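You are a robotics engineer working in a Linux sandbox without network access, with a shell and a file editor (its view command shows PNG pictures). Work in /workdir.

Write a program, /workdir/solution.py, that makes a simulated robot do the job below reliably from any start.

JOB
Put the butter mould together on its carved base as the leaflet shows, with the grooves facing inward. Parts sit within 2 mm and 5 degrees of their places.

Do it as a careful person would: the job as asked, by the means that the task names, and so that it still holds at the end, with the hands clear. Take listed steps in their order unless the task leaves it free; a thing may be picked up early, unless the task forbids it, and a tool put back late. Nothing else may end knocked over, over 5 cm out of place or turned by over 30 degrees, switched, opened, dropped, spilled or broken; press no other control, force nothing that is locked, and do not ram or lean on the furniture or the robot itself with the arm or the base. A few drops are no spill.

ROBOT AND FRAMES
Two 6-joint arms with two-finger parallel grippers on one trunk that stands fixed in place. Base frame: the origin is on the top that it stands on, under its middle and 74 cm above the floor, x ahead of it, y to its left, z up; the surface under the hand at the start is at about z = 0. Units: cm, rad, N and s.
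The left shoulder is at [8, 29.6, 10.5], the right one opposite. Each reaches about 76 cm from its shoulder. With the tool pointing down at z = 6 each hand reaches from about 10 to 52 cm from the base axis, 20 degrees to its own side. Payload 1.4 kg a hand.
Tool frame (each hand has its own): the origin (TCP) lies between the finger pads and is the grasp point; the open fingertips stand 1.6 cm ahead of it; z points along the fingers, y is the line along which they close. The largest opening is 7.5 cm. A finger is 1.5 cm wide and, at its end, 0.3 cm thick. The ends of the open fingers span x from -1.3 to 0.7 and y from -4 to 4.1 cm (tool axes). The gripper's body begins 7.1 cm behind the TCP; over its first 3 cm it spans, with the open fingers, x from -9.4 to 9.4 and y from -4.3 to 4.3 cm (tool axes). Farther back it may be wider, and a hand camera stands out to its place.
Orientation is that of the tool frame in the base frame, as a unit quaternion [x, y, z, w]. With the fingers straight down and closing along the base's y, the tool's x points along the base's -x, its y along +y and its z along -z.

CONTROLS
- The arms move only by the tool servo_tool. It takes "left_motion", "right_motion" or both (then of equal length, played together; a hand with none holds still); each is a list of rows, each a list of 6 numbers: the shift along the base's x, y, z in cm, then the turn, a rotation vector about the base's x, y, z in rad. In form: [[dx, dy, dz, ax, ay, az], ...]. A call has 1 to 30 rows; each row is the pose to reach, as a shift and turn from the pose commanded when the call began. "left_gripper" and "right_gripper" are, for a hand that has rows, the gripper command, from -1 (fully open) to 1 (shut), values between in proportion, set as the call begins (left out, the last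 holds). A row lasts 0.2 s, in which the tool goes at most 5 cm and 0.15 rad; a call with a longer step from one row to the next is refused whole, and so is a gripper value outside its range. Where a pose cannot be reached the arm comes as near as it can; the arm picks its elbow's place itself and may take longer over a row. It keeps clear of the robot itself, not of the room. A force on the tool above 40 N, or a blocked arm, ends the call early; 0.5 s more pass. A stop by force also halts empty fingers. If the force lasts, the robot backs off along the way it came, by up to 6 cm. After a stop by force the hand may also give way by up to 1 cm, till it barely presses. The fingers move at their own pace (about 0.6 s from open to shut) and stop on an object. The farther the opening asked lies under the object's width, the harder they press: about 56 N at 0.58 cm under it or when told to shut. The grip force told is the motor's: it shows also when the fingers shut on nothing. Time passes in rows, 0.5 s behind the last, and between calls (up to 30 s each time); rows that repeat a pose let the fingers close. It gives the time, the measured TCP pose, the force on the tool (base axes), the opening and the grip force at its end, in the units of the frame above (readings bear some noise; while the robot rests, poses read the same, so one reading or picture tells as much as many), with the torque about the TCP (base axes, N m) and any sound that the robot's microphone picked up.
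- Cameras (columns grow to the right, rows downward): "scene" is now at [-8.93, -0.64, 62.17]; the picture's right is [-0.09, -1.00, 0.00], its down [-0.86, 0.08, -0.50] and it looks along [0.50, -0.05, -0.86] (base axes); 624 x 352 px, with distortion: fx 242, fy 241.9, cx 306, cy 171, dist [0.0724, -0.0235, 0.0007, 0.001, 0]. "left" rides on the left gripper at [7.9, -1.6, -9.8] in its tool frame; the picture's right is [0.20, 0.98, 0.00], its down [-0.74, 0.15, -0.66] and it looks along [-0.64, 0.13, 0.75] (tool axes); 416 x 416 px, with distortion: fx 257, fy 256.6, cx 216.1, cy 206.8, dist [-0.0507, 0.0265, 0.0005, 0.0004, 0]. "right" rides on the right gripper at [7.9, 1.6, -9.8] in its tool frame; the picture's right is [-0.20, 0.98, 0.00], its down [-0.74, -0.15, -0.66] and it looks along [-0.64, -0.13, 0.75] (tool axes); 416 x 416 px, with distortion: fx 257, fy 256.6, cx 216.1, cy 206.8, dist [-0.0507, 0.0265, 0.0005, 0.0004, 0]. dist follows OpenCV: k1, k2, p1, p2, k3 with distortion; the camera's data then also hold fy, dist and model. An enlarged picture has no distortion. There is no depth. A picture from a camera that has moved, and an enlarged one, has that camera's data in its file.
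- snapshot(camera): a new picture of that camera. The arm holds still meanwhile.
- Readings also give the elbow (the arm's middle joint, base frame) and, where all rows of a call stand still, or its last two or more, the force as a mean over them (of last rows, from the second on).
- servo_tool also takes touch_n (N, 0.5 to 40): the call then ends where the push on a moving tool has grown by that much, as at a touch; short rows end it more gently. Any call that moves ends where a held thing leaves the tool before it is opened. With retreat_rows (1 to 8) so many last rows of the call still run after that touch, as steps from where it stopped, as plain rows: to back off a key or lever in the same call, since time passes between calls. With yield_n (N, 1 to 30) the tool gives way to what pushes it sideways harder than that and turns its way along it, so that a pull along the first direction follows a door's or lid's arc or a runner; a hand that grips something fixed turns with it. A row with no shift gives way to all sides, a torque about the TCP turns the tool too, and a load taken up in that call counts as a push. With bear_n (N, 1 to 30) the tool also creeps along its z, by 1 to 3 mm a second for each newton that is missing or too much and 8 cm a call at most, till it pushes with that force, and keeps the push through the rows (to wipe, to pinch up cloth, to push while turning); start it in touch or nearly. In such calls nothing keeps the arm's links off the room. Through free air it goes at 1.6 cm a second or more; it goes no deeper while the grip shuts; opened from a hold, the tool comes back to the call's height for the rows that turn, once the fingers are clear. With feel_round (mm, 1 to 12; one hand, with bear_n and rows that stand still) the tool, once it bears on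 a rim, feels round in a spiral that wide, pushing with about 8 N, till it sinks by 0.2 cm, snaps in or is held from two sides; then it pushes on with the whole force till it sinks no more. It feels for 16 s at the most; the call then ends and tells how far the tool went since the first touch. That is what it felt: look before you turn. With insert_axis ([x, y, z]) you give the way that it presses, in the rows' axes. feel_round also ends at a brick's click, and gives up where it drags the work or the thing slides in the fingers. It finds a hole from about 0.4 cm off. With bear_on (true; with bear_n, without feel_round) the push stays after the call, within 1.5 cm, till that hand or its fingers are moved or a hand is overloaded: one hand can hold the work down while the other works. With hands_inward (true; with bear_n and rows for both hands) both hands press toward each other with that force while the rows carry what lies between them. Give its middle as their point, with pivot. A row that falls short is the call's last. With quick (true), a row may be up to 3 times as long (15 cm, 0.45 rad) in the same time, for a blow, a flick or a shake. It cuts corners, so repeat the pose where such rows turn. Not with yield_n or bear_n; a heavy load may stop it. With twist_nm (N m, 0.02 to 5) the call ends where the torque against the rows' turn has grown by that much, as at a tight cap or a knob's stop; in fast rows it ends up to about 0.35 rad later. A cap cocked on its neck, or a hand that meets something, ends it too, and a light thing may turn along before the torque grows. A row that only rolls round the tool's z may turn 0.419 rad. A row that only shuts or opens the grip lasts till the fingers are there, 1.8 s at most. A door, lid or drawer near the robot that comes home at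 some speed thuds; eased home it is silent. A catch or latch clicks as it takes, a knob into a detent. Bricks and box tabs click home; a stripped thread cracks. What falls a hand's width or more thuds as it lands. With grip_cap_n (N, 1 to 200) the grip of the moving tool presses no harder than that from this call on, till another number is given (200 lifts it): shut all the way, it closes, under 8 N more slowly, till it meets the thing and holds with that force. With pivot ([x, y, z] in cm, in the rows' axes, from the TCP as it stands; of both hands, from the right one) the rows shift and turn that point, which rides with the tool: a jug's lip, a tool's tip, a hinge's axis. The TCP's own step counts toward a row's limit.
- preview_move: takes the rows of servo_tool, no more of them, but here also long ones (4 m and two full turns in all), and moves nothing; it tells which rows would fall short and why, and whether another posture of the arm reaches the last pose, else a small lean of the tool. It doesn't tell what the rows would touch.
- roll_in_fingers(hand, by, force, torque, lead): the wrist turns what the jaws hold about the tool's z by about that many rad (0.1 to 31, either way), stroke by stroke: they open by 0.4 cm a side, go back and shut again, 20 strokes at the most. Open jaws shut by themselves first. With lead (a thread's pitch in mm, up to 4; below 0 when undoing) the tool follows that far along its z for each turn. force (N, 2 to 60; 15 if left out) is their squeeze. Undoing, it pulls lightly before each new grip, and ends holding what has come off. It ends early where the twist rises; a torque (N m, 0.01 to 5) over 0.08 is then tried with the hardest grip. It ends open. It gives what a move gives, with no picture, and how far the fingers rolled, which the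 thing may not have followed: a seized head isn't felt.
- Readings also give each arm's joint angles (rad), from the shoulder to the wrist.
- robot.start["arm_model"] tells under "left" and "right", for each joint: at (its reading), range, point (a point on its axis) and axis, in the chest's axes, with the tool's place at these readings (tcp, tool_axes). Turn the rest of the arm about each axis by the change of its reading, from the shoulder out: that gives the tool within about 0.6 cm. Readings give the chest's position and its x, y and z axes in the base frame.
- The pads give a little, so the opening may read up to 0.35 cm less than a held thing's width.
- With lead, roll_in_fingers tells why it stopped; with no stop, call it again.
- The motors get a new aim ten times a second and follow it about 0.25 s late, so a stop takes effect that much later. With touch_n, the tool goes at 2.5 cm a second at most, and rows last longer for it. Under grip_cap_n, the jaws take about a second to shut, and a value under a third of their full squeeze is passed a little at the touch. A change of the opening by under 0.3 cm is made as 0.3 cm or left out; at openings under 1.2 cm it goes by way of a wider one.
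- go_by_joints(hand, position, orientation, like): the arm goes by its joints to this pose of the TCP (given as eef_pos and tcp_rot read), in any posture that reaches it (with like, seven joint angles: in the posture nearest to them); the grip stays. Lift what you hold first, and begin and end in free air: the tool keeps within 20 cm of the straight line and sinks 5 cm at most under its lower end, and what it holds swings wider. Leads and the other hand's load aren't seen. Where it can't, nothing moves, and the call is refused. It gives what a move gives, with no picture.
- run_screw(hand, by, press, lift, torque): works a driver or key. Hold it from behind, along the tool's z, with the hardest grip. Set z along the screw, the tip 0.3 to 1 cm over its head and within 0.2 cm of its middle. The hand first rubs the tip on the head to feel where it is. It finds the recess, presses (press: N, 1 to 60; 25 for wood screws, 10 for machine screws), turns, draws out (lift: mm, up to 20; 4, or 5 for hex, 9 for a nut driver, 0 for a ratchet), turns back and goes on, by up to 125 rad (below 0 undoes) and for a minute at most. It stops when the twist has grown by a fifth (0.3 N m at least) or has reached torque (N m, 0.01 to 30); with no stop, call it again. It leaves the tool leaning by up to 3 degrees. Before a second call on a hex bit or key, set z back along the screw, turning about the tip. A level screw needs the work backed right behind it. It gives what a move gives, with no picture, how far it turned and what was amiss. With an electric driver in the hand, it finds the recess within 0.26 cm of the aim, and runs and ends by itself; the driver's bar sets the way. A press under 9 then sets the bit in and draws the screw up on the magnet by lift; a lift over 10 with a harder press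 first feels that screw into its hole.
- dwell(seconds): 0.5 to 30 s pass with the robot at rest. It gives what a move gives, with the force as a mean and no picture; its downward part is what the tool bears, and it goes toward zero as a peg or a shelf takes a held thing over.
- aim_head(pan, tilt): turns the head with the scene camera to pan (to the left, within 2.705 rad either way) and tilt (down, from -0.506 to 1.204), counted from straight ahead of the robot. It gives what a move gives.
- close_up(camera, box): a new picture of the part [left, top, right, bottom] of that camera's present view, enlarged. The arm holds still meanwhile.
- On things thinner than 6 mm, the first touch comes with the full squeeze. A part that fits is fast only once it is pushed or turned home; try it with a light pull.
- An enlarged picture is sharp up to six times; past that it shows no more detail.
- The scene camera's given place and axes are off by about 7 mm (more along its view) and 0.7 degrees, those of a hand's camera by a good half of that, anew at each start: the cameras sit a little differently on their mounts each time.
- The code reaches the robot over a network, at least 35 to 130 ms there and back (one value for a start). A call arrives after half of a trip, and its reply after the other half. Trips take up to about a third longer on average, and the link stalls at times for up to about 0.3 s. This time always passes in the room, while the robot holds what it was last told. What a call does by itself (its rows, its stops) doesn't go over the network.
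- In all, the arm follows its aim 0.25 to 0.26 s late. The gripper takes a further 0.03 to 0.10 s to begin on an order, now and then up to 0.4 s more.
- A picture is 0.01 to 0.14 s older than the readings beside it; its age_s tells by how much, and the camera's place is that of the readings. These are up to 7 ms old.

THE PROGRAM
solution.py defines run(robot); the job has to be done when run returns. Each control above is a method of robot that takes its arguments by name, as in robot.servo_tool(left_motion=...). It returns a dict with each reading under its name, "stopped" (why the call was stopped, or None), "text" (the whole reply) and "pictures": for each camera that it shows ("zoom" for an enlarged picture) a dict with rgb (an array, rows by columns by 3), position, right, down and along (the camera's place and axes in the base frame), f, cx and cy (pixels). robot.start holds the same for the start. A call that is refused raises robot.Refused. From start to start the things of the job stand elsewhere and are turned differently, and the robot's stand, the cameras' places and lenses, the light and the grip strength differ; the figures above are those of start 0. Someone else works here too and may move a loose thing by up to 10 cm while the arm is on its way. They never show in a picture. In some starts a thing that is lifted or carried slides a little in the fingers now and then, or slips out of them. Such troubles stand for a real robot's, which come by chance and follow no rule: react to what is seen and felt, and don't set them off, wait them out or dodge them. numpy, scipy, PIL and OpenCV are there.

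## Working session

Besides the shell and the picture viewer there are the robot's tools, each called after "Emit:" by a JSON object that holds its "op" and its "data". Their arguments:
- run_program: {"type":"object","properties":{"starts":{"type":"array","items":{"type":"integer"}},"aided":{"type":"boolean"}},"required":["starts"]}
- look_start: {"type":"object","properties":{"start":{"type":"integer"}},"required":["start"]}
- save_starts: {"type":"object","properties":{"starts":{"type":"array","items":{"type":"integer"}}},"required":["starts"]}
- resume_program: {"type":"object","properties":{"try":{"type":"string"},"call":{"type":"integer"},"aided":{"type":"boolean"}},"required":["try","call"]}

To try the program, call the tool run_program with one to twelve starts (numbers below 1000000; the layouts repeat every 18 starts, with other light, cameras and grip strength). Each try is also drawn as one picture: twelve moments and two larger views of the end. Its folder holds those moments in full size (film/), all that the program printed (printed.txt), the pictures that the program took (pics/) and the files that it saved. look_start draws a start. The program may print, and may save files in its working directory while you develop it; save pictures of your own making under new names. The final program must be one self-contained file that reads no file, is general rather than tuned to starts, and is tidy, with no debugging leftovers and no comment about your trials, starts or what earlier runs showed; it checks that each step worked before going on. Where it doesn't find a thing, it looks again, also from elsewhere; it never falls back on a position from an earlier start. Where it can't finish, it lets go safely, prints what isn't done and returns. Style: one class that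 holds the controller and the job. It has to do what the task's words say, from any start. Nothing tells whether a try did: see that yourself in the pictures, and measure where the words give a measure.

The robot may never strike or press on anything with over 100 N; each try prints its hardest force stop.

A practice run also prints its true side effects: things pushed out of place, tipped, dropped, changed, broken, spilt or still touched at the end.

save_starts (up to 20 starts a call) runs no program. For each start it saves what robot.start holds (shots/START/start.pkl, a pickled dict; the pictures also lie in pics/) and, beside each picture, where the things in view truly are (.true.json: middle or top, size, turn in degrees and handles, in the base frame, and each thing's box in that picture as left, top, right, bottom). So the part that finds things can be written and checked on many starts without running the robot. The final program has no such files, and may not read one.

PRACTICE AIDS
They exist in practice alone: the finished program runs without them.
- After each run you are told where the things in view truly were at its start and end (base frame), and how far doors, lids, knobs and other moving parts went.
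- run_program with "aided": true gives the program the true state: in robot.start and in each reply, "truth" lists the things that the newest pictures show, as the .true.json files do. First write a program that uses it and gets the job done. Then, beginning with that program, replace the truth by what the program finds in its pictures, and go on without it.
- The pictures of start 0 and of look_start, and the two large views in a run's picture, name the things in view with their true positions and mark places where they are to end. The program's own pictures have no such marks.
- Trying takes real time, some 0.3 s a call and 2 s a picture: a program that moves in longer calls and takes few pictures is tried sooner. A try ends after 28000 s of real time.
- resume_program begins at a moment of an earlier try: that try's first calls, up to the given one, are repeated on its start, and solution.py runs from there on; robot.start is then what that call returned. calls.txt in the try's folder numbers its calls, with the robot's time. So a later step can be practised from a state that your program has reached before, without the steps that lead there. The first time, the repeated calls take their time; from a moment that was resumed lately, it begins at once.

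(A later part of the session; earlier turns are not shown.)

```bash
cd /workdir && ls && wc -l src/*.py harness.py build.py && cat build.py harness.py
```

```text
__pycache__
build.py
built.py
dev.py
ed.py
exp_lib.py
harness.py
mont.py
pics
runs
shots
show.sh
solution.py
src
start0
tmp
   84 src/a_math.py
   60 src/b_shapes.py
  340 src/c_vision.py
  113 src/d_arm.py
   88 src/e_room.py
  108 src/f_parts.py
   47 src/g_hand.py
   73 src/h_grips.py
  188 src/m_core.py
  142 src/n_survey.py
  139 src/o_plan.py
  135 src/p_look.py
  212 src/q_job.py
   73 harness.py
   13 build.py
 1815 total
"""python3 build.py [final|dev|<TestClass>]: built.py = the core; solution.py = core + run (final) or core + harness."""
import glob,sys,re
def source(): return ''.join(open(f).read() for f in sorted(glob.glob('/workdir/src/*.py')))
if __name__=='__main__':
    core=source(); open('/workdir/built.py','w').write(core)
    mode=sys.argv[1] if sys.argv[1:] else 'Dev'
    if mode=='final':
        core=re.sub(r'\n    def (note|trace|trace_seat)\(self, \*_\):\n        pass\n','',core)
        core=re.sub(r'\n +self\.(note|trace|trace_seat)\(.*','',core)
        out=core+'\n\ndef run(robot):\n    MouldBuilder(robot).build()\n'
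    else:
        out=core+open('/workdir/harness.py').read().split('#TAIL')[1]+f'\ndef run(robot): go(robot,{mode})\n'
    open('/workdir/solution.py','w').write(out)
"""Development wrapper: logs calls, draws overlays."""
import sys
sys.path.insert(0,'/workdir')
from built import *
#TAIL
import pickle,time,traceback
np.set_printoptions(precision=2,suppress=True,linewidth=170)
def draw_marks(marks,scale):
    im=cv2.resize(marks.view.rgb,None,fx=scale,fy=scale,interpolation=cv2.INTER_CUBIC)
    for p,o,me in zip(marks.pixels,marks.open,marks.met):
        c=(90,90,255) if not o else (0,255,0) if me else (255,0,0)
        cv2.circle(im,tuple(np.round(((p+.5)*scale-.5)*8).astype(int)),8,c,-1,cv2.LINE_AA,3)
    return im
class Log:
    def __init__(s,r): s.r=r; s.start=r.start; s.Refused=r.Refused; s.log=[('start',{},r.start)]
    def __getattr__(s,n):
        def f(**kw):
            x=getattr(s.r,n)(**kw); s.log.append((n,kw,x)); return x
        return f
def fmt(g): return '['+' '.join(f'{v*10:.1f}' for v in g[:3])+' | '+' '.join(f'{np.degrees(v):.2f}' for v in g[3:])+']'
class Dev(MouldBuilder):
    out=None; count=0; folder='.'
    def say(s,*a):
        if s.out is None: s.out=open(s.folder+'/dev.txt','w')
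        n=s.robot.i-1 if hasattr(type(s.robot),'replay') else len(s.robot.log)-1
        print(n,f"{s.readings['time']:.0f}s",*a,file=s.out,flush=True)
    def note(s,arm,result,rough):
        s.count+=1
        hand=result.links[0]
        txt=f"  look{s.count} {arm.name[0]} sw={rough:.2f} hand{fmt(gap(hand.child.pose,hand.expected))} st={hand.strain:.1f} "
        txt+=' '.join(f"{p.kind}:{support(result,[p])[0]},{support(result,[p])[1]:.2f}" for p in s.parts if support(result,[p])[0]>10)
        if arm.load is not None: txt+=' load'+fmt(gap(inverse(hand.child.pose)@arm.load.pose@pose(carry(inverse(arm.load.in_hand),PAD)),arm.load.in_hand@pose(carry(inverse(arm.load.in_hand),PAD))))
        s.say(txt)
        ims=[draw_marks(m,2 if m.view.size[0]==416 else 832/352*.6) for m in result.found]
        if ims:
            h=max(i.shape[0] for i in ims)
            cv2.imwrite(f'{s.folder}/look{s.count:03d}.jpg',np.hstack([np.pad(i,((0,h-i.shape[0]),(0,0),(0,0))) for i in ims])[...,::-1])
    def trace(s,what,arm,goal):
        g=gap(s.tool(arm),goal)
        if arm.load is not None:
            g=gap(arm.load.pose,goal@arm.load.in_hand); R=s.base().pose[:3,:3]; g=np.r_[g[:3]@R,g[3:]@R]
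        s.say(what,fmt(g),'F',s.readings[arm.name+'_force'],'w',s.width(arm))
    def trace_seat(s,part,seen,share):
        m=pose(part.shape.bounds.mean(0)); s.say('seat',part.kind,seen,f'{share:.2f}',fmt(gap(part.rest@m,nearest(part.kind,part.seat,part.rest)@m)))
    def plan(s,part,seats,arms,margin,direct=True):
        o=super().plan(part,seats,arms,margin,direct)
        if o.cost==np.inf: s.say('plan',part.kind,'none'); return o
        s.say(f"plan {part.kind} at {part.pose[:2,3]} n={len(seats)} {o.arm.name} cost {o.cost:.1f} slant {np.degrees(np.arccos(np.clip(-o.grip[2,2],-1,1))):.0f} twist {np.degrees(gap(o.tool,part.pose@o.grip)[5]):.0f} pad {carry(o.grip,PAD)} ->",'seat' if o.seat is not None else 'rest',o.goal[:3,3])
        return o
    def report(s,t):
        s.say('TROUBLE',t); print(len(s.robot.log)-1,t)
    def survey(s):
        try: super().survey()
        finally: s.say('survey:',' '.join(f"{p.kind}({middle_of(p)[0]:.1f},{middle_of(p)[1]:.1f},{middle_of(p)[2]:.1f})"+('S' if p.seat is not None else '' if p.pose[2,2]>.99 else f'T{np.degrees(np.arccos(p.pose[2,2])):.0f}') for p in s.parts))
class Drop(Dev):
    """Lets each kind of part fall once, soon after it is taken."""
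    kinds=('side','board','tie','plunger'); top=7
    def take(s,part,seats):
        arm=super().take(part,seats)
        if not hasattr(s,'dropped'): s.dropped=set(); s.luck=np.random.default_rng(int(s.robot.start['pictures']['scene']['rgb'].sum()))
        if part.kind in s.kinds and part.kind not in s.dropped and (s.luck.random()<.5 or len(s.free_seats(part.kind))==1):
            s.dropped.add(part.kind)
            h=s.luck.uniform(1,s.top); step=np.r_[s.luck.normal(0,1,2),0,s.luck.normal(0,.15,3)]
            try: s.lift(arm,h); s.glide(arm,nudge(s.tool(arm),step))
            except RuntimeError: pass
            s.say('TEST drop',part.kind,round(h+2,1)); s.set_opening(arm,part.width+1); s.lift(arm,4); s.set_opening(arm,0)
        return arm
def go(robot,cls=Dev,job='build'):
    r=Log(robot); b=cls(r); t=time.time(); c=time.process_time()
    try: getattr(b,job)()
    except Exception: b.say(traceback.format_exc()); print(traceback.format_exc()[-400:])
    print('calls',len(r.log),'real',round(time.time()-t),'cpu',round(time.process_time()-c),'seated',sum(p.seat is not None for p in b.parts))
    pickle.dump(r.log,open('log.pkl','wb'))
```

```bash
cd /workdir && cat src/a_math.py src/b_shapes.py
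```

```text
"""Assembles the butter mould in the leaflet's order: sides, end boards, ties, plunger.

Lengths are in cm, angles in rad, poses are 4 x 4 matrices. The parts are found by fitting
their known shapes to the pictures, and the same fit tells where each hand truly is.
"""
import itertools
from types import SimpleNamespace as Record

import cv2
import numpy as np
from scipy.optimize import least_squares
from scipy.sparse.csgraph import dijkstra
from scipy.spatial.transform import Rotation

DEG = np.pi / 180
X, Y, Z = np.eye(3)


# ---------------------------------------------------------------- poses

def turn(vector):
    return cv2.Rodrigues(np.asarray(vector, float))[0]


def turn_of(rotation):
    return Rotation.from_matrix(rotation).as_rotvec()


def pose(place=(0, 0, 0), rotation=None):
    out = np.eye(4)
    out[:3, 3] = place
    if rotation is not None:
        out[:3, :3] = rotation
    return out


def flat_pose(x, y, z, yaw):
    return pose((x, y, z), turn(Z * yaw))


def swing(point, vector):
    """The motion that turns by the rotation vector about the point."""
    return pose(point, turn(vector)) @ pose(-np.asarray(point, float))


def inverse(frame):
    return np.linalg.inv(frame)


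def carry(frame, points):
    return np.asarray(points, float) @ frame[:3, :3].T + frame[:3, 3]


def nudge(frame, step):
    """The frame, shifted by step[:3] and turned about its own origin by step[3:], in base axes."""
    return pose(frame[:3, 3] + step[:3], turn(step[3:]) @ frame[:3, :3])


def gap(goal, frame):
    """The step that nudges frame onto goal."""
    return np.r_[goal[:3, 3] - frame[:3, 3], turn_of(goal[:3, :3] @ frame[:3, :3].T)]


def blend(first, second, share):
    return nudge(first, gap(second, first) * share)


def lifted(frame, height):
    return pose(Z * height) @ frame


def lever(arm):
    """The matrix that turns a step of a body into the step of its point at that offset."""
    out = np.eye(6)
    out[:3, 3:] = np.cross(arm, np.eye(3))
    return out


def norm(v):
    return float(np.linalg.norm(v))


def unit(v):
    return v / (np.linalg.norm(v, axis=-1, keepdims=True) + 1e-12)


# ---------------------------------------------------------------- shapes

def mirrored(boxes, axis):
    """The boxes (x0, x1, y0, y1, z0, z1) together with their mirror images along the axis."""
    flipped = [list(box) for box in boxes]
    for box in flipped:
        box[2 * axis:2 * axis + 2] = -box[2 * axis + 1], -box[2 * axis]
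    return boxes + flipped


def creases(boxes):
    """The straight edges of a union of boxes, as pairs of end points."""
    cuts = [np.unique(boxes[:, :, axis].round(4)) for axis in range(3)]
    middles = np.stack(np.meshgrid(*[(c[1:] + c[:-1]) / 2 for c in cuts], indexing="ij"), -1)[..., None, :]
    filled = np.pad(((middles > boxes[:, 0]) & (middles < boxes[:, 1])).all(-1).any(-1), 1)
    edges = []
    for a, b, c in ((0, 1, 2), (1, 2, 0), (2, 0, 1)):
        cells = filled.transpose(a, b, c).astype(int)
        code = cells[:, :-1, :-1] + 2 * cells[:, 1:, :-1] + 4 * cells[:, :-1, 1:] + 8 * cells[:, 1:, 1:]
        code[np.isin(code, (3, 5, 10, 12, 15))] = 0
        for j, k in zip(*np.nonzero(code.any(0))):
            ends = np.flatnonzero(np.diff(code[:, j, k]))
            for i0, i1 in zip(ends, ends[1:]):
                if code[i0 + 1, j, k]:
                    edge = np.zeros((2, 3))
                    edge[:, a], edge[:, b], edge[:, c] = (cuts[a][i0], cuts[a][i1]), cuts[b][j], cuts[c][k]
                    edges.append(edge)
    return np.array(edges)


def corners(box):
    return np.array(list(itertools.product(*box.T)))


def shape(boxes, posts=()):
    """A solid of boxes and upright round posts (radius, z0, z1)."""
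    sharp = np.array(boxes, float).reshape(-1, 3, 2).transpose(0, 2, 1)
    solid = np.array(list(sharp) + [[(-r, -r, z0), (r, r, z1)] for r, z0, z1 in posts])
    ring = np.array([turn(Z * a) @ X for a in np.arange(10) * np.pi / 5])
    hulls = [corners(box) for box in sharp]
    hulls += [np.r_[ring * r + Z * z0, ring * r + Z * z1] for r, z0, z1 in posts]
    bounds = np.array([solid[:, 0].min(0), solid[:, 1].max(0)])
    return Record(boxes=solid, sharp=len(sharp), edges=creases(sharp), hulls=hulls, bounds=bounds)


def block(frame, *boxes):
    return Record(pose=frame, shape=shape(boxes))


SHAPES = {
    "base": shape([(-9.8, 9.8, -6.4, 6.4, 0, 1.4), (-9.8, 9.8, -2.92, 2.92, 0, 2.2)]
                  + mirrored([(-9.8, 9.8, 4.48, 6.4, 0, 2.2)], 1) + mirrored([(8.08, 9.8, -6.4, 6.4, 0, 2.2)], 0)),
    "side": shape([(-8, 8, -0.7, 0.18, 0, 5.8), (-6.8, 6.8, -0.7, 0.18, 0, 6.2), (-5.32, 5.32, -0.7, 0.7, 0, 6.2)]
                  + mirrored([(6.28, 6.8, -0.7, 0.7, 0, 6.2), (6.28, 8, -0.7, 0.7, 0, 5.8)], 0)),
    "board": shape([(-0.4, 0.4, -3.45, 3.45, 0, 5.4)]),
    "tie": shape([(-0.55, 0.55, -4.85, 4.85, 1.55, 2.6)] + mirrored([(-0.55, 0.55, 4.46, 4.85, 0, 2.6)], 1)),
    "plunger": shape([(-5.32, 5.32, -2.92, 2.92, 0, 1.25)], [(0.9, 1.25, 5.6), (1.5, 5.6, 8.4)]),
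}
```

```bash
cd /workdir && cat src/c_vision.py
```

```text
# ---------------------------------------------------------------- pictures

GAMMA = 2.2
TABLE_TINT = np.array([-0.02, 0.3])


def ramp(value, low, high):
    return np.clip((value - low) / (high - low), 0, 1)


def camera_pose(picture):
    axes = np.array([picture["right"], picture["down"], picture["along"]]).T
    return pose(picture["position"], Rotation.from_matrix(axes).as_matrix())


def chroma(rgb, blur):
    smooth = cv2.GaussianBlur(rgb.astype(np.float32), (0, 0), blur) + 4
    return np.log(smooth[..., 0] / smooth[..., 1]), np.log(smooth[..., 1] / smooth[..., 2])


def table_tint(rgb, tint):
    """The chroma of the green table top in this picture, sought from a first guess."""
    samples = np.dstack(chroma(rgb, 2))[::4, ::4].reshape(-1, 2)
    samples = samples[samples[:, 1] - samples[:, 0] > 0.14]
    for radius in (0.2, 0.12, 0.08):
        close = samples[np.linalg.norm(samples - tint, axis=1) < radius]
        if len(close) > 300:
            tint = np.median(close, 0)
    return tint


def make_view(picture, carrier, mount, tint):
    """A picture, ready for fitting. Its camera rides on carrier; tint is the table's chroma."""
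    rgb = picture["rgb"].astype(np.float32)
    red, yellow = chroma(rgb, 0.8)
    red, yellow = red - tint[0], yellow - tint[1]
    wood = ramp(red + 0.25 * np.clip(yellow, 0, 0.6), 0.17, 0.33) * ramp(yellow, -0.04, 0.06)
    grey = cv2.GaussianBlur(yellow, (0, 0), 1.2) < -0.09
    linear = (rgb / 255) ** GAMMA
    warmth = linear[..., 0] - np.exp(GAMMA * tint[0]) * linear[..., 1]
    layers = np.dstack([linear.mean(2), warmth, wood, grey]).astype(np.float32)
    return Record(rgb=picture["rgb"], layers=layers, wood=wood, grey=grey, red=red, yellow=yellow,
                  carrier=carrier, mount=mount, size=np.array(rgb.shape[1::-1]),
                  focal=np.array([picture["f"], picture.get("fy", picture["f"])]),
                  centre=np.array([picture["cx"], picture["cy"]]),
                  lens=np.array(picture.get("dist", np.zeros(5)), float))


def eye(view):
    return view.carrier.pose @ view.mount


def project(view, points, frame=None):
    """Pixels and depths of points that are given in the base frame."""
    frame = eye(view) if frame is None else frame
    local = (points - frame[:3, 3]) @ frame[:3, :3]
    flat = local[..., :2] / np.maximum(local[..., 2:], 0.5)
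    if view.lens.any():
        k1, k2, p1, p2, k3 = view.lens
        x, y = flat[..., 0], flat[..., 1]
        r2 = np.minimum(x * x + y * y, 3.0)
        scale = 1 + r2 * (k1 + r2 * (k2 + r2 * k3))
        flat = np.stack([x * scale + 2 * p1 * x * y + p2 * (r2 + 2 * x * x),
                         y * scale + 2 * p2 * x * y + p1 * (r2 + 2 * y * y)], -1)
    return flat * view.focal + view.centre, local[..., 2]


def sight_lines(view, pixels):
    """Base-frame directions through the pixels, scaled to a depth of one."""
    flat = (np.asarray(pixels, float) - view.centre) / view.focal
    if view.lens.any():
        flat = cv2.undistortPoints(flat.reshape(-1, 1, 2), np.eye(3), view.lens).reshape(flat.shape)
    return np.concatenate([flat, np.ones(flat.shape[:-1] + (1,))], -1) @ eye(view)[:3, :3].T


def ground_point(view, pixels, height):
    origin, lines = eye(view)[:3, 3], sight_lines(view, pixels)
    return origin + lines * ((height - origin[2]) / np.minimum(lines[..., 2:], -0.05))


def in_frame(view, pixels, margin=0):
    return ((pixels > margin) & (pixels < view.size - 1 - margin)).all(-1)


def silhouette(view, things, scale=1.0):
    mask = np.zeros(np.round(view.size[::-1] * scale).astype(int), np.uint8)
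    frame = eye(view)
    for thing in things:
        for hull in thing.shape.hulls:
            pixels, depth = project(view, carry(thing.pose, hull), frame)
            if depth.min() > 1:
                spots = np.clip(((pixels + 0.5) * scale - 0.5) * 8, -3e4, 3e4).round().astype(np.int32)
                cv2.fillConvexPoly(mask, cv2.convexHull(spots), 1, cv2.LINE_8, 3)
    return mask


def veil(view, things):
    """Marks as hidden what lies within the things' silhouettes and looks like neither wood nor table."""
    dark = view.layers[..., 0] < 0.35 * np.median(view.layers[..., 0])
    foreign = (view.wood < 0.5) & (dark | (np.hypot(view.red, view.yellow) > 0.14))
    inside = cv2.dilate(silhouette(view, things), np.ones((7, 7))) > 0
    view.grey = view.grey | (cv2.morphologyEx((inside & foreign).astype(np.uint8), cv2.MORPH_OPEN, np.ones((3, 3))) > 0)
    view.layers[..., 3] = view.grey
    return view


def cast(origin, lines, things, shrink=0.0):
    """For each line: the depth at which it first meets a thing (or infinity), and a label of the face (or -1)."""
    depth, label = np.full(len(lines), np.inf), np.full(len(lines), -1)
    for index, thing in enumerate(things):
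        rotation, boxes = thing.pose[:3, :3], thing.shape.boxes
        start, ways = (origin - thing.pose[:3, 3]) @ rotation, lines @ rotation
        ways = np.where(np.abs(ways) < 1e-9, 1e-9, ways)
        low, high = (thing.shape.bounds[:, None] - start) / ways
        near = np.flatnonzero(np.minimum(low, high).max(1) < np.maximum(low, high).min(1))
        if not len(near):
            continue
        ways = ways[near]
        low, high = (boxes[:, 0] + shrink - start) / ways[:, None], (boxes[:, 1] - shrink - start) / ways[:, None]
        for post in range(thing.shape.sharp, len(boxes)):
            square = (ways[:, :2] ** 2).sum(1)
            middle = -ways[:, :2] @ start[:2] / square
            half = np.maximum(middle ** 2 + ((boxes[post, 1, 0] - shrink) ** 2 - start[:2] @ start[:2]) / square, 0) ** 0.5
            low[:, post, :2], high[:, post, :2] = (middle - half)[:, None], (middle + half)[:, None]
        entries = np.minimum(low, high)
        entry = entries.max(2)
        entry = np.where((entry < np.maximum(low, high).min(2)) & (entry > 0), entry, np.inf)
        first, rows = entry.argmin(1), np.arange(len(near))
        axis = entries[rows, first].argmax(1)
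        level = boxes[first, (ways[rows, axis] < 0).astype(int), axis]
        face = np.where(first < thing.shape.sharp, axis + 3 * np.round(level * 20 + 1000).astype(int), first)
        closer = entry[rows, first] < depth[near]
        depth[near[closer]], label[near[closer]] = entry[rows, first][closer], index * 10000 + face[closer]
    return depth, label


def edges_from(origin, thing):
    """The thing's creases, and the lines where its round posts turn away from the origin."""
    place = carry(inverse(thing.pose), origin)
    edges = list(thing.shape.edges)
    for low, high in thing.shape.boxes[thing.shape.sharp:]:
        angle = np.arccos(min(high[0] / norm(place[:2]), 1))
        for side in (angle, -angle):
            foot = turn(Z * side) @ unit(place * (1, 1, 0)) * high[0]
            edges.append([foot + Z * (low[2] + 0.4), foot + Z * (high[2] - 0.4)])
    return np.array(edges)


def outline(view, things, spacing, only=None):
    """Points along the visible edges of the things (or of only one), with what lies to either side of them."""
    frame = eye(view)
    local, points, ways, owners, lines = [], [], [], [], []
    for index, thing in enumerate(things):
        if only is not None and thing is not only:
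            continue
        edges = edges_from(frame[:3, 3], thing)
        pixels, depth = project(view, carry(thing.pose, edges), frame)
        length = np.linalg.norm(pixels[:, 1] - pixels[:, 0], axis=1)
        counts = np.where(depth.max(1) > 2, np.clip(length / spacing, np.minimum(length / 4, 4), 150), 0).astype(int)
        line = np.repeat(np.arange(len(edges)), counts)
        share = (np.arange(len(line)) - (np.cumsum(counts) - counts)[line] + 1) / (counts[line] + 1)
        span = edges[line, 1] - edges[line, 0]
        local.append(edges[line, 0] + span * share[:, None])
        points.append(carry(thing.pose, local[-1]))
        ways.append(unit(span) @ thing.pose[:3, :3].T)
        owners.append(np.full(len(line), index))
        lines.append(line)
    local, points, ways, owners, lines = map(np.concatenate, (local, points, ways, owners, lines))
    pixels, depth = project(view, points, frame)
    keep = np.flatnonzero(in_frame(view, pixels, 4) & (depth > 2))
    keep = keep[cast(frame[:3, 3], points[keep] - frame[:3, 3], things, 0.003)[0] > 0.999]
    local, points, ways, owners, lines, pixels = (a[keep] for a in (local, points, ways, owners, lines, pixels))
    along = unit(project(view, points + 0.01 * ways, frame)[0] - pixels)
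    across = along[:, ::-1] * [1, -1]
    probes = pixels[:, None] + across[:, None] * np.array([-6, -3, -0.6, 0.6, 3, 6])[:, None]
    label = np.zeros((0, 6), int)
    if len(pixels):
        label = cast(frame[:3, 3], sight_lines(view, probes.reshape(-1, 2)), things)[1].reshape(-1, 6)
    rim = (label[:, 1:3] < 0).all(1).astype(int) - (label[:, 3:5] < 0).all(1)
    wide = (label[:, 1] == label[:, 2]) & (label[:, 3] == label[:, 4])
    alone = wide & (label[:, 0] == label[:, 2]) & (label[:, 3] == label[:, 5])
    usable = (label[:, 2] != label[:, 3]) & ((rim != 0) | wide)
    bias = np.where(alone, 0.15, np.where(rim != 0, 0.9, 0.4))
    bias = np.hypot(bias, np.where(points[:, 2] < 0.12, 0.1, 0.025) * view.focal[0] / depth[keep])
    return Record(view=view, local=local[usable], owners=owners[usable], lines=lines[usable], pixels=pixels[usable],
                  along=along[usable], across=across[usable], rim=rim[usable], bias=bias[usable])


def find_edges(marks, reach):
    """Adds to each outline point the three clearest edges within reach pixels across it."""
    step = 0.5 if reach < 7 else 1.0
    offsets = np.arange(-reach - 3, reach + 3.01, step)
    slides = np.linspace(-3, 3, 5)
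    grid = (marks.pixels[:, None, None] + marks.across[:, None, None] * offsets[:, None]
            + marks.along[:, None, None] * slides[:, None, None]).reshape(len(marks.pixels), -1, 2).astype(np.float32)
    profile = cv2.remap(marks.view.layers, grid[..., 0], grid[..., 1], cv2.INTER_LINEAR,
                        borderMode=cv2.BORDER_REPLICATE).reshape(len(grid), len(slides), -1, 4).mean(1)
    light, warmth, wood, grey = (np.ascontiguousarray(profile[..., k]) for k in range(4))
    taps = np.arange(-3, 3.01, step)
    slope = taps * np.exp(-taps ** 2 / 1.6)
    slope = (slope / slope[slope > 0].sum())[None].astype(np.float32)
    box = np.full((1, len(taps)), 1 / len(taps), np.float32)
    level = GAMMA * (cv2.filter2D(light, -1, box) ** (1 / GAMMA) + 0.06) ** GAMMA
    woody, hidden = cv2.filter2D(wood, -1, box), cv2.filter2D(grey, -1, box) > 0.12
    rim = marks.rim[:, None]
    change = np.where(rim != 0, rim * cv2.filter2D(warmth, -1, slope) * 2, np.abs(cv2.filter2D(light, -1, slope)))
    trust = np.where(rim != 0, ramp(rim * cv2.filter2D(wood, -1, slope), 0.03, 0.25), ramp(woody, 0.4, 0.7))
    inner = np.abs(offsets[1:-1]) <= reach
    left, mid, right = change[:, :-2], change[:, 1:-1], change[:, 2:]
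    strength = ramp(mid / level[:, 1:-1], 0.02, 0.16) * trust[:, 1:-1]
    strength *= (mid > left) & (mid >= right) & inner & ~hidden[:, 1:-1]
    place = offsets[1:-1] + step * 0.5 * (right - left) / np.maximum(2 * mid - left - right, 1e-6)
    best = np.argsort(-strength, 1)[:, :3]
    marks.strength = np.take_along_axis(strength, best, 1)
    marks.offsets = np.where(marks.strength > 0, np.take_along_axis(place, best, 1), 1e3)
    middle = len(offsets) // 2
    marks.open = ~hidden[:, middle] & (level[:, middle] > 0.3 * np.median(level))
    return marks


# ---------------------------------------------------------------- fitting

def link(child, parent, expected, spread, about=(0, 0, 0), axes=None):
    """The belief that child sits at expected in parent's frame (in the base frame, for None).

    spread is a 6 x 6 covariance or six standard deviations, for shifts of the child's point about
    and turns round it. It counts in the given axes of the parent's frame.
    """
    spread = np.asarray(spread, float)
    weight = np.diag(1 / spread) if spread.ndim == 1 else np.linalg.inv(np.linalg.cholesky(spread))
    if axes is not None:
        weight = weight @ np.kron(np.eye(2), axes.T)
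    return Record(child=child, parent=parent, expected=expected, weight=weight @ lever(expected[:3, :3] @ about))


def link_terms(links, slots):
    size = 6 * len(slots)
    matrix, vector = np.eye(size) * 1e-6, np.zeros(size)
    for bond in links:
        parent = np.eye(4) if bond.parent is None else bond.parent.pose
        goal = parent @ bond.expected
        weight = bond.weight @ np.kron(np.eye(2), parent[:3, :3].T)
        slope = np.zeros((6, size))
        if id(bond.child) in slots:
            slope[:, slots[id(bond.child)]] = weight
        if id(bond.parent) in slots:
            slope[:, slots[id(bond.parent)]] = -weight @ lever(goal[:3, 3] - parent[:3, 3])
        error = weight @ gap(bond.child.pose, goal)
        matrix += slope.T @ slope
        vector -= slope.T @ error
        bond.strain = norm(error)
    return matrix, vector


def edge_terms(marks, things, slots, slack):
    """Normal equations of one picture; edges more than about slack pixels off count little."""
    view, frame = marks.view, eye(marks.view)
    frames = np.array([thing.pose for thing in things])[marks.owners]
    points = np.einsum("nij,nj->ni", frames[:, :3, :3], marks.local) + frames[:, :3, 3]
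    pixels, depth = project(view, points, frame)
    misses = marks.offsets - ((pixels - marks.pixels) * marks.across).sum(1)[:, None]
    merit = marks.strength / (1 + (misses / slack) ** 2) ** 2
    rows, pick = np.arange(len(points)), merit.argmax(1)
    marks.miss, marks.merit = misses[rows, pick], merit[rows, pick]
    marks.met = marks.open & (marks.merit > 0.03) & (np.abs(marks.miss) < 1 + 2 * marks.bias)
    across = marks.across * view.focal
    flat = ((points - frame[:3, 3]) @ frame[:3, :2]) / depth[:, None]
    push = np.c_[across, -(across * flat).sum(1)] / depth[:, None] @ frame[:3, :3].T
    slope = np.zeros((len(points), 6 * len(slots)))
    for index, thing in enumerate(things):
        own = marks.owners == index
        if id(thing) in slots and own.any():
            slope[own, slots[id(thing)]] = np.c_[push[own], np.cross(points[own] - thing.pose[:3, 3], push[own])]
    if id(view.carrier) in slots:
        slope[:, slots[id(view.carrier)]] -= np.c_[push, np.cross(points - view.carrier.pose[:3, 3], push)]
    _, group, members = np.unique(marks.owners * 1000 + marks.lines, return_inverse=True, return_counts=True)
    scatter = np.where(marks.rim != 0, 0.08, 0.3) * slack ** 2 + 0.1
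    weight = marks.merit / (scatter + 0.5 * marks.bias ** 2 * members[group])
    return slope.T @ (slope * weight[:, None]), slope.T @ (weight * np.where(weight > 0, marks.miss, 0))


def turn_to_match(view, things, held, limit):
    """Turns the camera's carrier by up to limit, till the things' silhouettes lie best on the wood in the picture."""
    scale = 0.25
    pad = int(limit * view.focal[0] * scale) + 1
    canvas = Record(**{**vars(view), "centre": view.centre + pad / scale, "size": view.size + 2 * pad / scale})
    evidence = np.where(view.grey | (silhouette(view, held) > 0), 0, 2 * view.wood - 1).astype(np.float32)
    evidence = cv2.resize(evidence, None, fx=scale, fy=scale, interpolation=cv2.INTER_AREA)
    score = cv2.matchTemplate(silhouette(canvas, things, scale).astype(np.float32), evidence, cv2.TM_CCORR)
    shifts = np.dstack(np.meshgrid(*(np.arange(n) - pad for n in score.shape[::-1])))
    score -= 0.1 * np.abs(score).max() * (shifts ** 2).sum(2) / pad ** 2
    x, y = shifts.reshape(-1, 2)[score.argmax()] / scale / view.focal
    frame = eye(view)
    view.carrier.pose = swing(frame[:3, 3], frame[:3, :3] @ (-y, x, 0)) @ view.carrier.pose


def fit(views, things, links, reaches, spacing=7):
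    """Moves the links' children (things and camera carriers) till the things' edges meet the pictures'."""
    slots = {id(bond.child): slice(6 * k, 6 * k + 6) for k, bond in enumerate(links)}
    for reach in reaches:
        found = [outline(view, things, spacing, links[0].child if len(links) == 1 else None) for view in views]
        found = [find_edges(marks, reach) for marks in found if len(marks.pixels)]
        for slack in (0.7 * reach, 0.5 * reach, 0.35 * reach, 0.35 * reach):
            matrix, vector = link_terms(links, slots)
            for marks in found:
                more, pull = edge_terms(marks, things, slots, max(slack, 0.8))
                matrix, vector = matrix + more, vector + pull
            step = np.linalg.solve(matrix, vector)
            for bond in links:
                bond.child.pose = nudge(bond.child.pose, step[slots[id(bond.child)]])
    return Record(found=found, things=things, links=links, covariance=np.linalg.inv(matrix))


def support(result, things, views=None):
    """How many of the things' outline points lie open in the views, and the share that met an edge."""
    chosen = np.array([any(other is thing for thing in things) for other in result.things])
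    seen, weight, met = 0, 1e-9, 0.0
    for marks in result.found:
        if views is None or any(marks.view is view for view in views):
            weights = (chosen[marks.owners] & marks.open) / (0.5 + marks.bias ** 2)
            seen, weight, met = seen + np.count_nonzero(weights), weight + weights.sum(), met + weights @ marks.met
    return seen, met / weight


def doubted(result, thing, least_share, views=None):
    seen, share = support(result, [thing], views)
    return seen > 12 and share < least_share


def refind(views, things, part, trials, spread, about, reaches=(9, 5, 3, 2)):
    """Fits the part alone from each trial pose, and leaves it where it meets the most edges. Gives its support."""
    outcomes = []
    for trial in trials:
        part.pose = trial
        bond = link(part, None, trial, spread, about, trial[:3, :3])
        outcomes.append((*support(fit(views, things, [bond], reaches, 5), [part]), part.pose))
    seen, share, part.pose = max(outcomes, key=lambda outcome: outcome[0] * (outcome[1] - 0.6))
    return seen, share
```

```bash
cd /workdir && cat src/d_arm.py src/e_room.py src/f_parts.py
```

```text
# ---------------------------------------------------------------- arms

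SHOULDERS = {"left": (6, 30, 10.5), "right": (6, -30, 10.5)}
LOW = np.array([-2.55, -1.536, -1.536, -1.536, -1.536, -2.06])
HIGH = np.array([2.55, 2.06, 1.483, 1.536, 1.536, 2.06])
AXES = [2, 1, 1, 1, 2, 0]
OFFSETS = [(0, 0, 0), (2, 0, 0), (0, 0, 26.4), (24.5, 0, 6), (7.4, 0, 0), (0, 0, 0)]
FLANGE = pose((16.63, 0, -4.4), [[0, 0, 1], [0, 1, 0], [-1, 0, 0]])
DOWN = np.diag([-1.0, 1.0, -1.0])
SWEEP = np.array([40, 40, 35, 20, 18, 9])
FULL_OPENING = 7.5
TIP = np.array([0.1, 0, 1.3])
FINGER = np.array([(-4.55, 0.11, -3.5), (-0.59, -0.09, 1.2), (0.76, -0.09, 1.2),
                   (0.76, 0.2, 1.2), (0.75, 0.67, -1.41), (0.8, 1.7, -4.0)])
FOOT = shape([(-5, 3.3, -10.3, 10.3, -10.5, -9), (-5, 5, -5, 5, -10.5, 4)])
LIMBS = {1: shape([(-4, 4, -4.5, 4.5, -3, 31)]),
         2: shape([(-4, 8, -4, 4, -4, 9.5), (6, 26, -3.2, 3.2, 2.8, 9.2)]),
         3: shape([(-3.5, 11, -3.7, 3.7, -3.5, 8)]),
         6: shape([(-7.6, -1.2, -3.2, 3.2, -19, -10), (-9.4, 0.8, -4.3, 4.3, -10, -5.6),
                   (0, 10.2, -3.3, 3.3, -12.4, -9.2)])}
PAWS = shape([(-5, 0.8, -5.5, 5.5, -5.6, 1.4)])


def chain(root, angles):
    """The frames of an arm's six links and of its tool, for any number of postures."""
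    frames, frame = [], root
    for axis, offset, angle in zip(AXES, OFFSETS, np.moveaxis(np.asarray(angles, float), -1, 0)):
        joint = np.tile(pose(offset), angle.shape + (1, 1))
        a, b = (axis + 1) % 3, (axis + 2) % 3
        joint[..., a, a] = joint[..., b, b] = np.cos(angle)
        joint[..., b, a], joint[..., a, b] = np.sin(angle), -np.sin(angle)
        frame = frame @ joint
        frames.append(frame)
    return np.stack(frames + [frame @ FLANGE], -3)


def posture(root, tools):
    """The joint angles that bring the tool to the poses; NaN where the arm is too short."""
    wrist = inverse(root) @ tools @ inverse(FLANGE)
    x, y, z = np.moveaxis(wrist[..., :3, 3], -1, 0)
    yaw = np.arctan2(y, x)
    cos, sin = np.cos(yaw)[..., None], np.sin(yaw)[..., None]
    outward = cos * wrist[..., 0, :3] + sin * wrist[..., 1, :3]
    sideways = cos * wrist[..., 1, :3] - sin * wrist[..., 0, :3]
    pitch = np.arctan2(-wrist[..., 2, 0], outward[..., 0])
    reach, rise = np.hypot(x, y) - 2 - 7.4 * np.cos(pitch), z + 7.4 * np.sin(pitch)
    span = np.hypot(reach, rise)
    with np.errstate(invalid="ignore"):
        upper = np.arctan2(rise, reach) + np.arccos((26.4 ** 2 + span ** 2 - 24.5 ** 2 - 6 ** 2) / (52.8 * span))
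    fore = np.arctan2(6, 24.5) - np.arctan2(rise - 26.4 * np.sin(upper), reach - 26.4 * np.cos(upper))
    return np.stack([yaw, np.pi / 2 - upper, fore + upper - np.pi / 2, pitch - fore,
                     np.arcsin(np.clip(sideways[..., 0], -1, 1)),
                     np.arctan2(-sideways[..., 2], sideways[..., 1])], -1)


def leeway(angles):
    """How far the postures stay from the joints' limits and from a stretched elbow."""
    free = np.minimum(angles - LOW, HIGH - angles).min(-1)
    return np.nan_to_num(np.minimum(free, (angles[..., 2] + 1.2) / 2), nan=-1.0)


def balls(solid, margin):
    """Spheres (x, y, z, radius) that fill the solid's boxes and mark their corners."""
    out = []
    for box in solid.boxes:
        radius = (box[1] - box[0]).min() / 2
        counts = np.ceil((box[1] - box[0]) / max(2 * radius, 1.5) + 0.5).astype(int)
        lines = [np.unique(np.linspace(a + radius, b - radius, n).round(3)) for a, b, n in zip(*box, counts)]
        out += [(*centre, radius + margin) for centre in itertools.product(*lines)]
        out += [(*corner, margin / 2) for corner in corners(box)]
    return np.array(out)


def finger_balls(opening):
    levels = [(TIP[2], -0.65, 0.3, 0.02), (0.5, -1.2, 0.42, 0.1), (-0.4, -2, 0.55, 0.2), (-1.4, -2.8, 0.75, 0.3),
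              (-2.7, -3.9, 1.25, 0.4), (-4, -5, 1.8, 0.5), (-5.6, -9.3, 2.3, 0.5)]
    out = []
    for (z, back, thickness, margin), side in itertools.product(levels, (1, -1)):
        for x in np.linspace(back, 0.8, min(5, int(2.5 - back))):
            out.append((x, side * (opening / 2 + thickness), z, margin))
            if z > -2:
                out.append((x, side * opening / 2, z, min(margin, 0.15)))
    return np.array(out)


LIMB_BALLS = {index: balls(solid, 1.0) for index, solid in LIMBS.items()}


def box_distance(points, boxes):
    beyond = np.maximum(boxes[..., 0, :] - points, points - boxes[..., 1, :])
    return np.sqrt((np.maximum(beyond, 0) ** 2).sum(-1)) + np.minimum(beyond.max(-1), 0)


def clearance(frames, spheres, things, floor=-np.inf):
    """For each frame, the free distance (up to 5 cm) between the spheres that it carries and the things."""
    points = spheres[:, :3] @ frames[:, :3, :3].transpose(0, 2, 1) + frames[:, None, :3, 3]
    radii = spheres[:, 3]
    least = np.minimum((points[..., 2] - radii).min(1) - floor, 5.0)
    middle = spheres[:, :3].mean(0)
    extent = (np.linalg.norm(spheres[:, :3] - middle, axis=1) + radii).max()
    middles = frames[:, :3, :3] @ middle + frames[:, :3, 3]
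    for thing in things:
        into = inverse(thing.pose)
        near = np.flatnonzero(box_distance(carry(into, middles), thing.shape.bounds) - extent < least)
        if len(near):
            local = carry(into, points[near])
            free = box_distance(local, thing.shape.bounds) - radii
            rows, columns = np.nonzero(free < least[near, None])
            free[rows, columns] = box_distance(local[rows, columns, None], thing.shape.boxes).min(1) - radii[columns]
            least[near] = np.minimum(least[near], free.min(1))
    return least


# ---------------------------------------------------------------- the room

CELL = 0.5
MAP_CORNER = np.array([-30.0, -90.0])
MAP_SIZE = (300, 360)
POLE = [block(np.eye(4), (-5, 4.5, -4.8, 4.8, 0, 9)),
        block(pose((0, 0, 5), turn(Y * -0.3)), (-3.5, 3.5, -3.5, 3.5, 0, 70))]


def map_layers(view, robot):
    """Seen from above: where the picture shows the table, something pale, the floor, or anything else."""
    cells = np.stack(np.meshgrid(*map(np.arange, MAP_SIZE), [0]), -1)[:, :, 0] * CELL + np.r_[MAP_CORNER, 0]
    pixels, depth = project(view, cells)
    shown = cv2.dilate(silhouette(view, robot), np.ones((7, 7))) == 0
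    table = np.hypot(view.red, view.yellow) < 0.11
    pale = ~table & (view.red < 0.25) & (view.yellow < 0)
    floor = view.red - view.yellow > 0.36
    classes = np.dstack([table, pale, floor, ~table]) & shown[..., None]
    pixels = pixels.astype(np.float32)
    layers = cv2.remap(classes.astype(np.float32), pixels[..., 0], pixels[..., 1], cv2.INTER_LINEAR)
    return (layers > 0.5) & (depth > 20)[..., None]


def cell_place(cells):
    return np.asarray(cells, float) * CELL + MAP_CORNER


def disc(radius):
    size = 2 * round(radius / CELL) + 1
    return cv2.getStructuringElement(cv2.MORPH_ELLIPSE, (size, size))


def table_outline(layers):
    """The table's corners, in map cells."""
    table = cv2.morphologyEx(layers[..., 0].astype(np.uint8), cv2.MORPH_OPEN, disc(1))
    _, labels, stats, _ = cv2.connectedComponentsWithStats(table)
    large = 1 + np.flatnonzero(stats[1:, cv2.CC_STAT_AREA] * CELL ** 2 > 40)
    if not len(large):
        raise RuntimeError("the table is not in view")
    return cv2.approxPolyDP(cv2.convexHull(cv2.findNonZero(np.isin(labels, large).astype(np.uint8))), 4, True)[:, 0]


def find_walls(layers, rim):
    """A wall stands on each edge of the table behind which there is something pale and no floor."""
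    walls = []
    for start, end in zip(rim, np.roll(rim, -1, 0)):
        along = unit(end - start)
        outward = np.array([along[1], -along[0]])
        probes = (np.linspace(start, end, 60) + outward * 3 / CELL).astype(int)
        probes = probes[((probes >= 0) & (probes < MAP_SIZE)).all(1)]
        _, pale, floor, _ = layers[probes[:, 1], probes[:, 0]].sum(0) * norm(end - start) * CELL / 60
        if pale > 10 and floor < 0.1 * pale:
            frame = flat_pose(*cell_place((start + end) / 2), 0, np.arctan2(outward[1], outward[0]))
            walls.append(block(frame, (-1.5, 50, -100, 100, -50, 150)))
    return walls


def find_leaflet(layers, inside):
    """The leaflet, from its foot: a straight pale edge of 42 cm with table before and beside it."""
    pale = layers[..., 1] & (cv2.erode(inside, disc(4)) > 0)
    evidence = pale.astype(np.float32) - layers[..., 0]
    x, y = np.meshgrid(*[np.arange(-48, 49) * CELL] * 2)
    best = (0, None)
    for yaw in np.arange(-180, 180, 2) * DEG:
        along, behind = x * np.cos(yaw) + y * np.sin(yaw), y * np.cos(yaw) - x * np.sin(yaw)
        face = (np.abs(along) < 21) & (behind > 0) & (behind < 1.5)
        around = (np.abs(along) < 23) & (behind > -1.5) & (behind < np.where(np.abs(along) < 21, 0, 1))
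        pattern = np.where(face, 1 / face.sum(), -0.3 * around / around.sum()).astype(np.float32)
        _, score, _, cell = cv2.minMaxLoc(cv2.matchTemplate(evidence, pattern, cv2.TM_CCORR))
        if score > best[0]:
            best = (score, flat_pose(*cell_place(np.add(cell, 48)), 0, yaw))
    if best[0] < 0.7:
        return []
    return [block(best[1] @ pose(rotation=turn(X * -27 * DEG)), (-22, 22, -1, 25, -12, 31))]


def find_clutter(layers, free):
    """Low blocks round whatever else covers the table where it should be free."""
    rest = cv2.morphologyEx((layers[..., 3] & free).astype(np.uint8), cv2.MORPH_OPEN, disc(1.5))
    clutter = []
    for contour in cv2.findContours(rest, cv2.RETR_EXTERNAL, cv2.CHAIN_APPROX_SIMPLE)[0]:
        if cv2.contourArea(contour) * CELL ** 2 > 25:
            middle, size, angle = cv2.minAreaRect(contour)
            a, b = np.array(size) * CELL / 2 + 1
            clutter.append(block(flat_pose(*cell_place(middle), 0, angle * DEG), (-a, a, -b, b, 0, 13)))
    return clutter


# ---------------------------------------------------------------- finding parts

RESTS = {"base": [(0, 0, 0)],
         "side": [(0, 0, 0), (90, 0, 0), (-90, 0, 0)],
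         "board": [(0, 0, 0), (0, 90, 0), (90, 0, 0)],
         "tie": [(0, 0, 0), (0, 90, 0), (0, 180, 0)],
         "plunger": [(0, 0, 0), (101, 0, 0), (0, 118, 0)]}


def vertices(kind):
    return np.concatenate(SHAPES[kind].hulls)


def middle_of(part):
    return carry(part.pose, part.shape.bounds.mean(0))


def on_table(kind, rotation, place):
    """The pose in which the part stands on the table, so turned, with its middle over the place."""
    middle = rotation @ SHAPES[kind].bounds.mean(0)
    return pose((place[0] - middle[0], place[1] - middle[1], -(vertices(kind) @ rotation[2]).min()), rotation)


def new_part(kind, frame):
    return Record(kind=kind, shape=SHAPES[kind], pose=frame, rest=frame, on_base=False, seat=None, in_hand=None, tries=0)


def levelled(frame, rest):
    """The rotation of the rest pose, turned about the vertical to match the frame."""
    return turn(Z * gap(frame, rest)[5]) @ rest[:3, :3]


def table_link(part, shift, angle, rise=0.02):
    return link(part, None, part.rest, (shift, shift, rise, 0.004, 0.004, angle), part.shape.bounds.mean(0))


def wood_left(view, known):
    """Where the picture shows wood or brass that the known things don't account for."""
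    covered = cv2.dilate(silhouette(view, known), np.ones((5, 5))) > 0
    return cv2.morphologyEx(((view.wood > 0.5) & ~covered).astype(np.uint8), cv2.MORPH_OPEN, np.ones((2, 2)))


def patches(view, mask, least_area):
    """The patches of the mask that cover at least that many square cm; scale is in pixels per cm."""
    joined = cv2.morphologyEx(mask.astype(np.uint8), cv2.MORPH_CLOSE, np.ones((5, 5)))
    count, labels, stats, middles = cv2.connectedComponentsWithStats(joined)
    out = []
    for label in range(1, count):
        left, top, width, height, area = stats[label]
        place = ground_point(view, middles[label], 2)
        scale = view.focal[0] / max(project(view, place)[1], 1)
        if area > least_area * scale ** 2:
            out.append(Record(place=place, box=np.array([left, top, left + width, top + height]), scale=scale,
                              mask=labels == label, area=area / scale ** 2))
    return out


def guesses(view, patch, kind, rest, known):
    """The two poses in which a part of this kind, resting that way, covers the patch best."""
    scale = min(1.0, 5 / patch.scale)
    size = tuple(np.round(view.size * scale).astype(int))
    bare = np.where((silhouette(view, known) > 0) | view.grey, 0, 1 - view.wood)
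    layers = cv2.resize(np.dstack([patch.mask, bare]).astype(np.float32), size, interpolation=cv2.INTER_AREA)
    left, top, right, bottom = (patch.box * scale).astype(int) + (0, 0, 80, 80)
    layers = np.pad(layers, ((40, 40), (40, 40), (0, 0)))[top:bottom, left:right]
    found = []
    for yaw in np.arange(0, 180 if kind != "plunger" and rest == (0, 0, 0) else 360, 7.5):
        part = new_part(kind, on_table(kind, turn(Z * yaw * DEG) @ turn(np.array(rest) * DEG), patch.place))
        mask = silhouette(view, [part], scale)
        x, y, width, height = cv2.boundingRect(mask)
        if not width or width + 4 > layers.shape[1] or height + 4 > layers.shape[0]:
            continue
        mask = np.pad(mask[y:y + height, x:x + width], 2)
        ring = cv2.dilate(mask, np.ones((5, 5))) - mask
        pattern = np.dstack([mask / mask.sum(), 0.5 * ring / ring.sum() - mask / mask.sum()]).astype(np.float32)
        _, score, _, corner = cv2.minMaxLoc(cv2.matchTemplate(layers, pattern, cv2.TM_CCORR))
        shift = (np.add(corner, (left - 38, top - 38)) - (x, y)) / scale
        middle = middle_of(part)
        place = ground_point(view, project(view, middle)[0] + shift, middle[2])
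        found.append((score, yaw, on_table(kind, part.pose[:3, :3], place)))
    found = sorted((entry for entry in found if entry[0] > 0.5), key=lambda entry: -entry[0])
    others = [entry for entry in found if 20 < (entry[1] - found[0][1]) % 180 < 160 and entry[0] > 0.85 * found[0][0]]
    return [entry[2] for entry in found[:1] + others[:1]]


def spot(view, patch, kinds, known):
    """The part of one of these kinds whose edges and outline match the patch best, or None."""
    best, most = None, 3.0
    unexplained = ~view.grey & (silhouette(view, known) == 0)
    for kind, rest in [(kind, rest) for kind in kinds for rest in RESTS[kind]]:
        for frame, angle in itertools.product(guesses(view, patch, kind, rest, known), (0, np.pi)[:1 + (kind == "side")]):
            part = new_part(kind, swing(carry(frame, SHAPES[kind].bounds.mean(0)), Z * angle) @ frame)
            result = fit([view], known + [part], [table_link(part, 1, 0.2, 0.6)], (8, 5, 3, 2), 4)
            seen, part.share = support(result, [part])
            inside = (cv2.erode(silhouette(view, [part]), np.ones((3, 3))) > 0) & unexplained
            if not inside.any() or part.share < 0.5:
                continue
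            brass = np.median((view.yellow - view.red)[inside]) > 0
            merit = seen * (part.share - 0.5) * 4 / patch.scale + (5 * view.wood[inside] - 4).sum() / patch.scale ** 2 / 2
            merit *= (1.0 if rest == (0, 0, 0) else 0.85) * (1.0 if brass == (kind == "tie") else 0.5)
            if merit > most:
                height = middle_of(new_part(kind, frame))[2]
                place = ground_point(view, project(view, middle_of(part))[0], height)
                part.pose = part.rest = on_table(kind, levelled(part.pose, part.rest), place)
                best, most = part, merit
    return best
```

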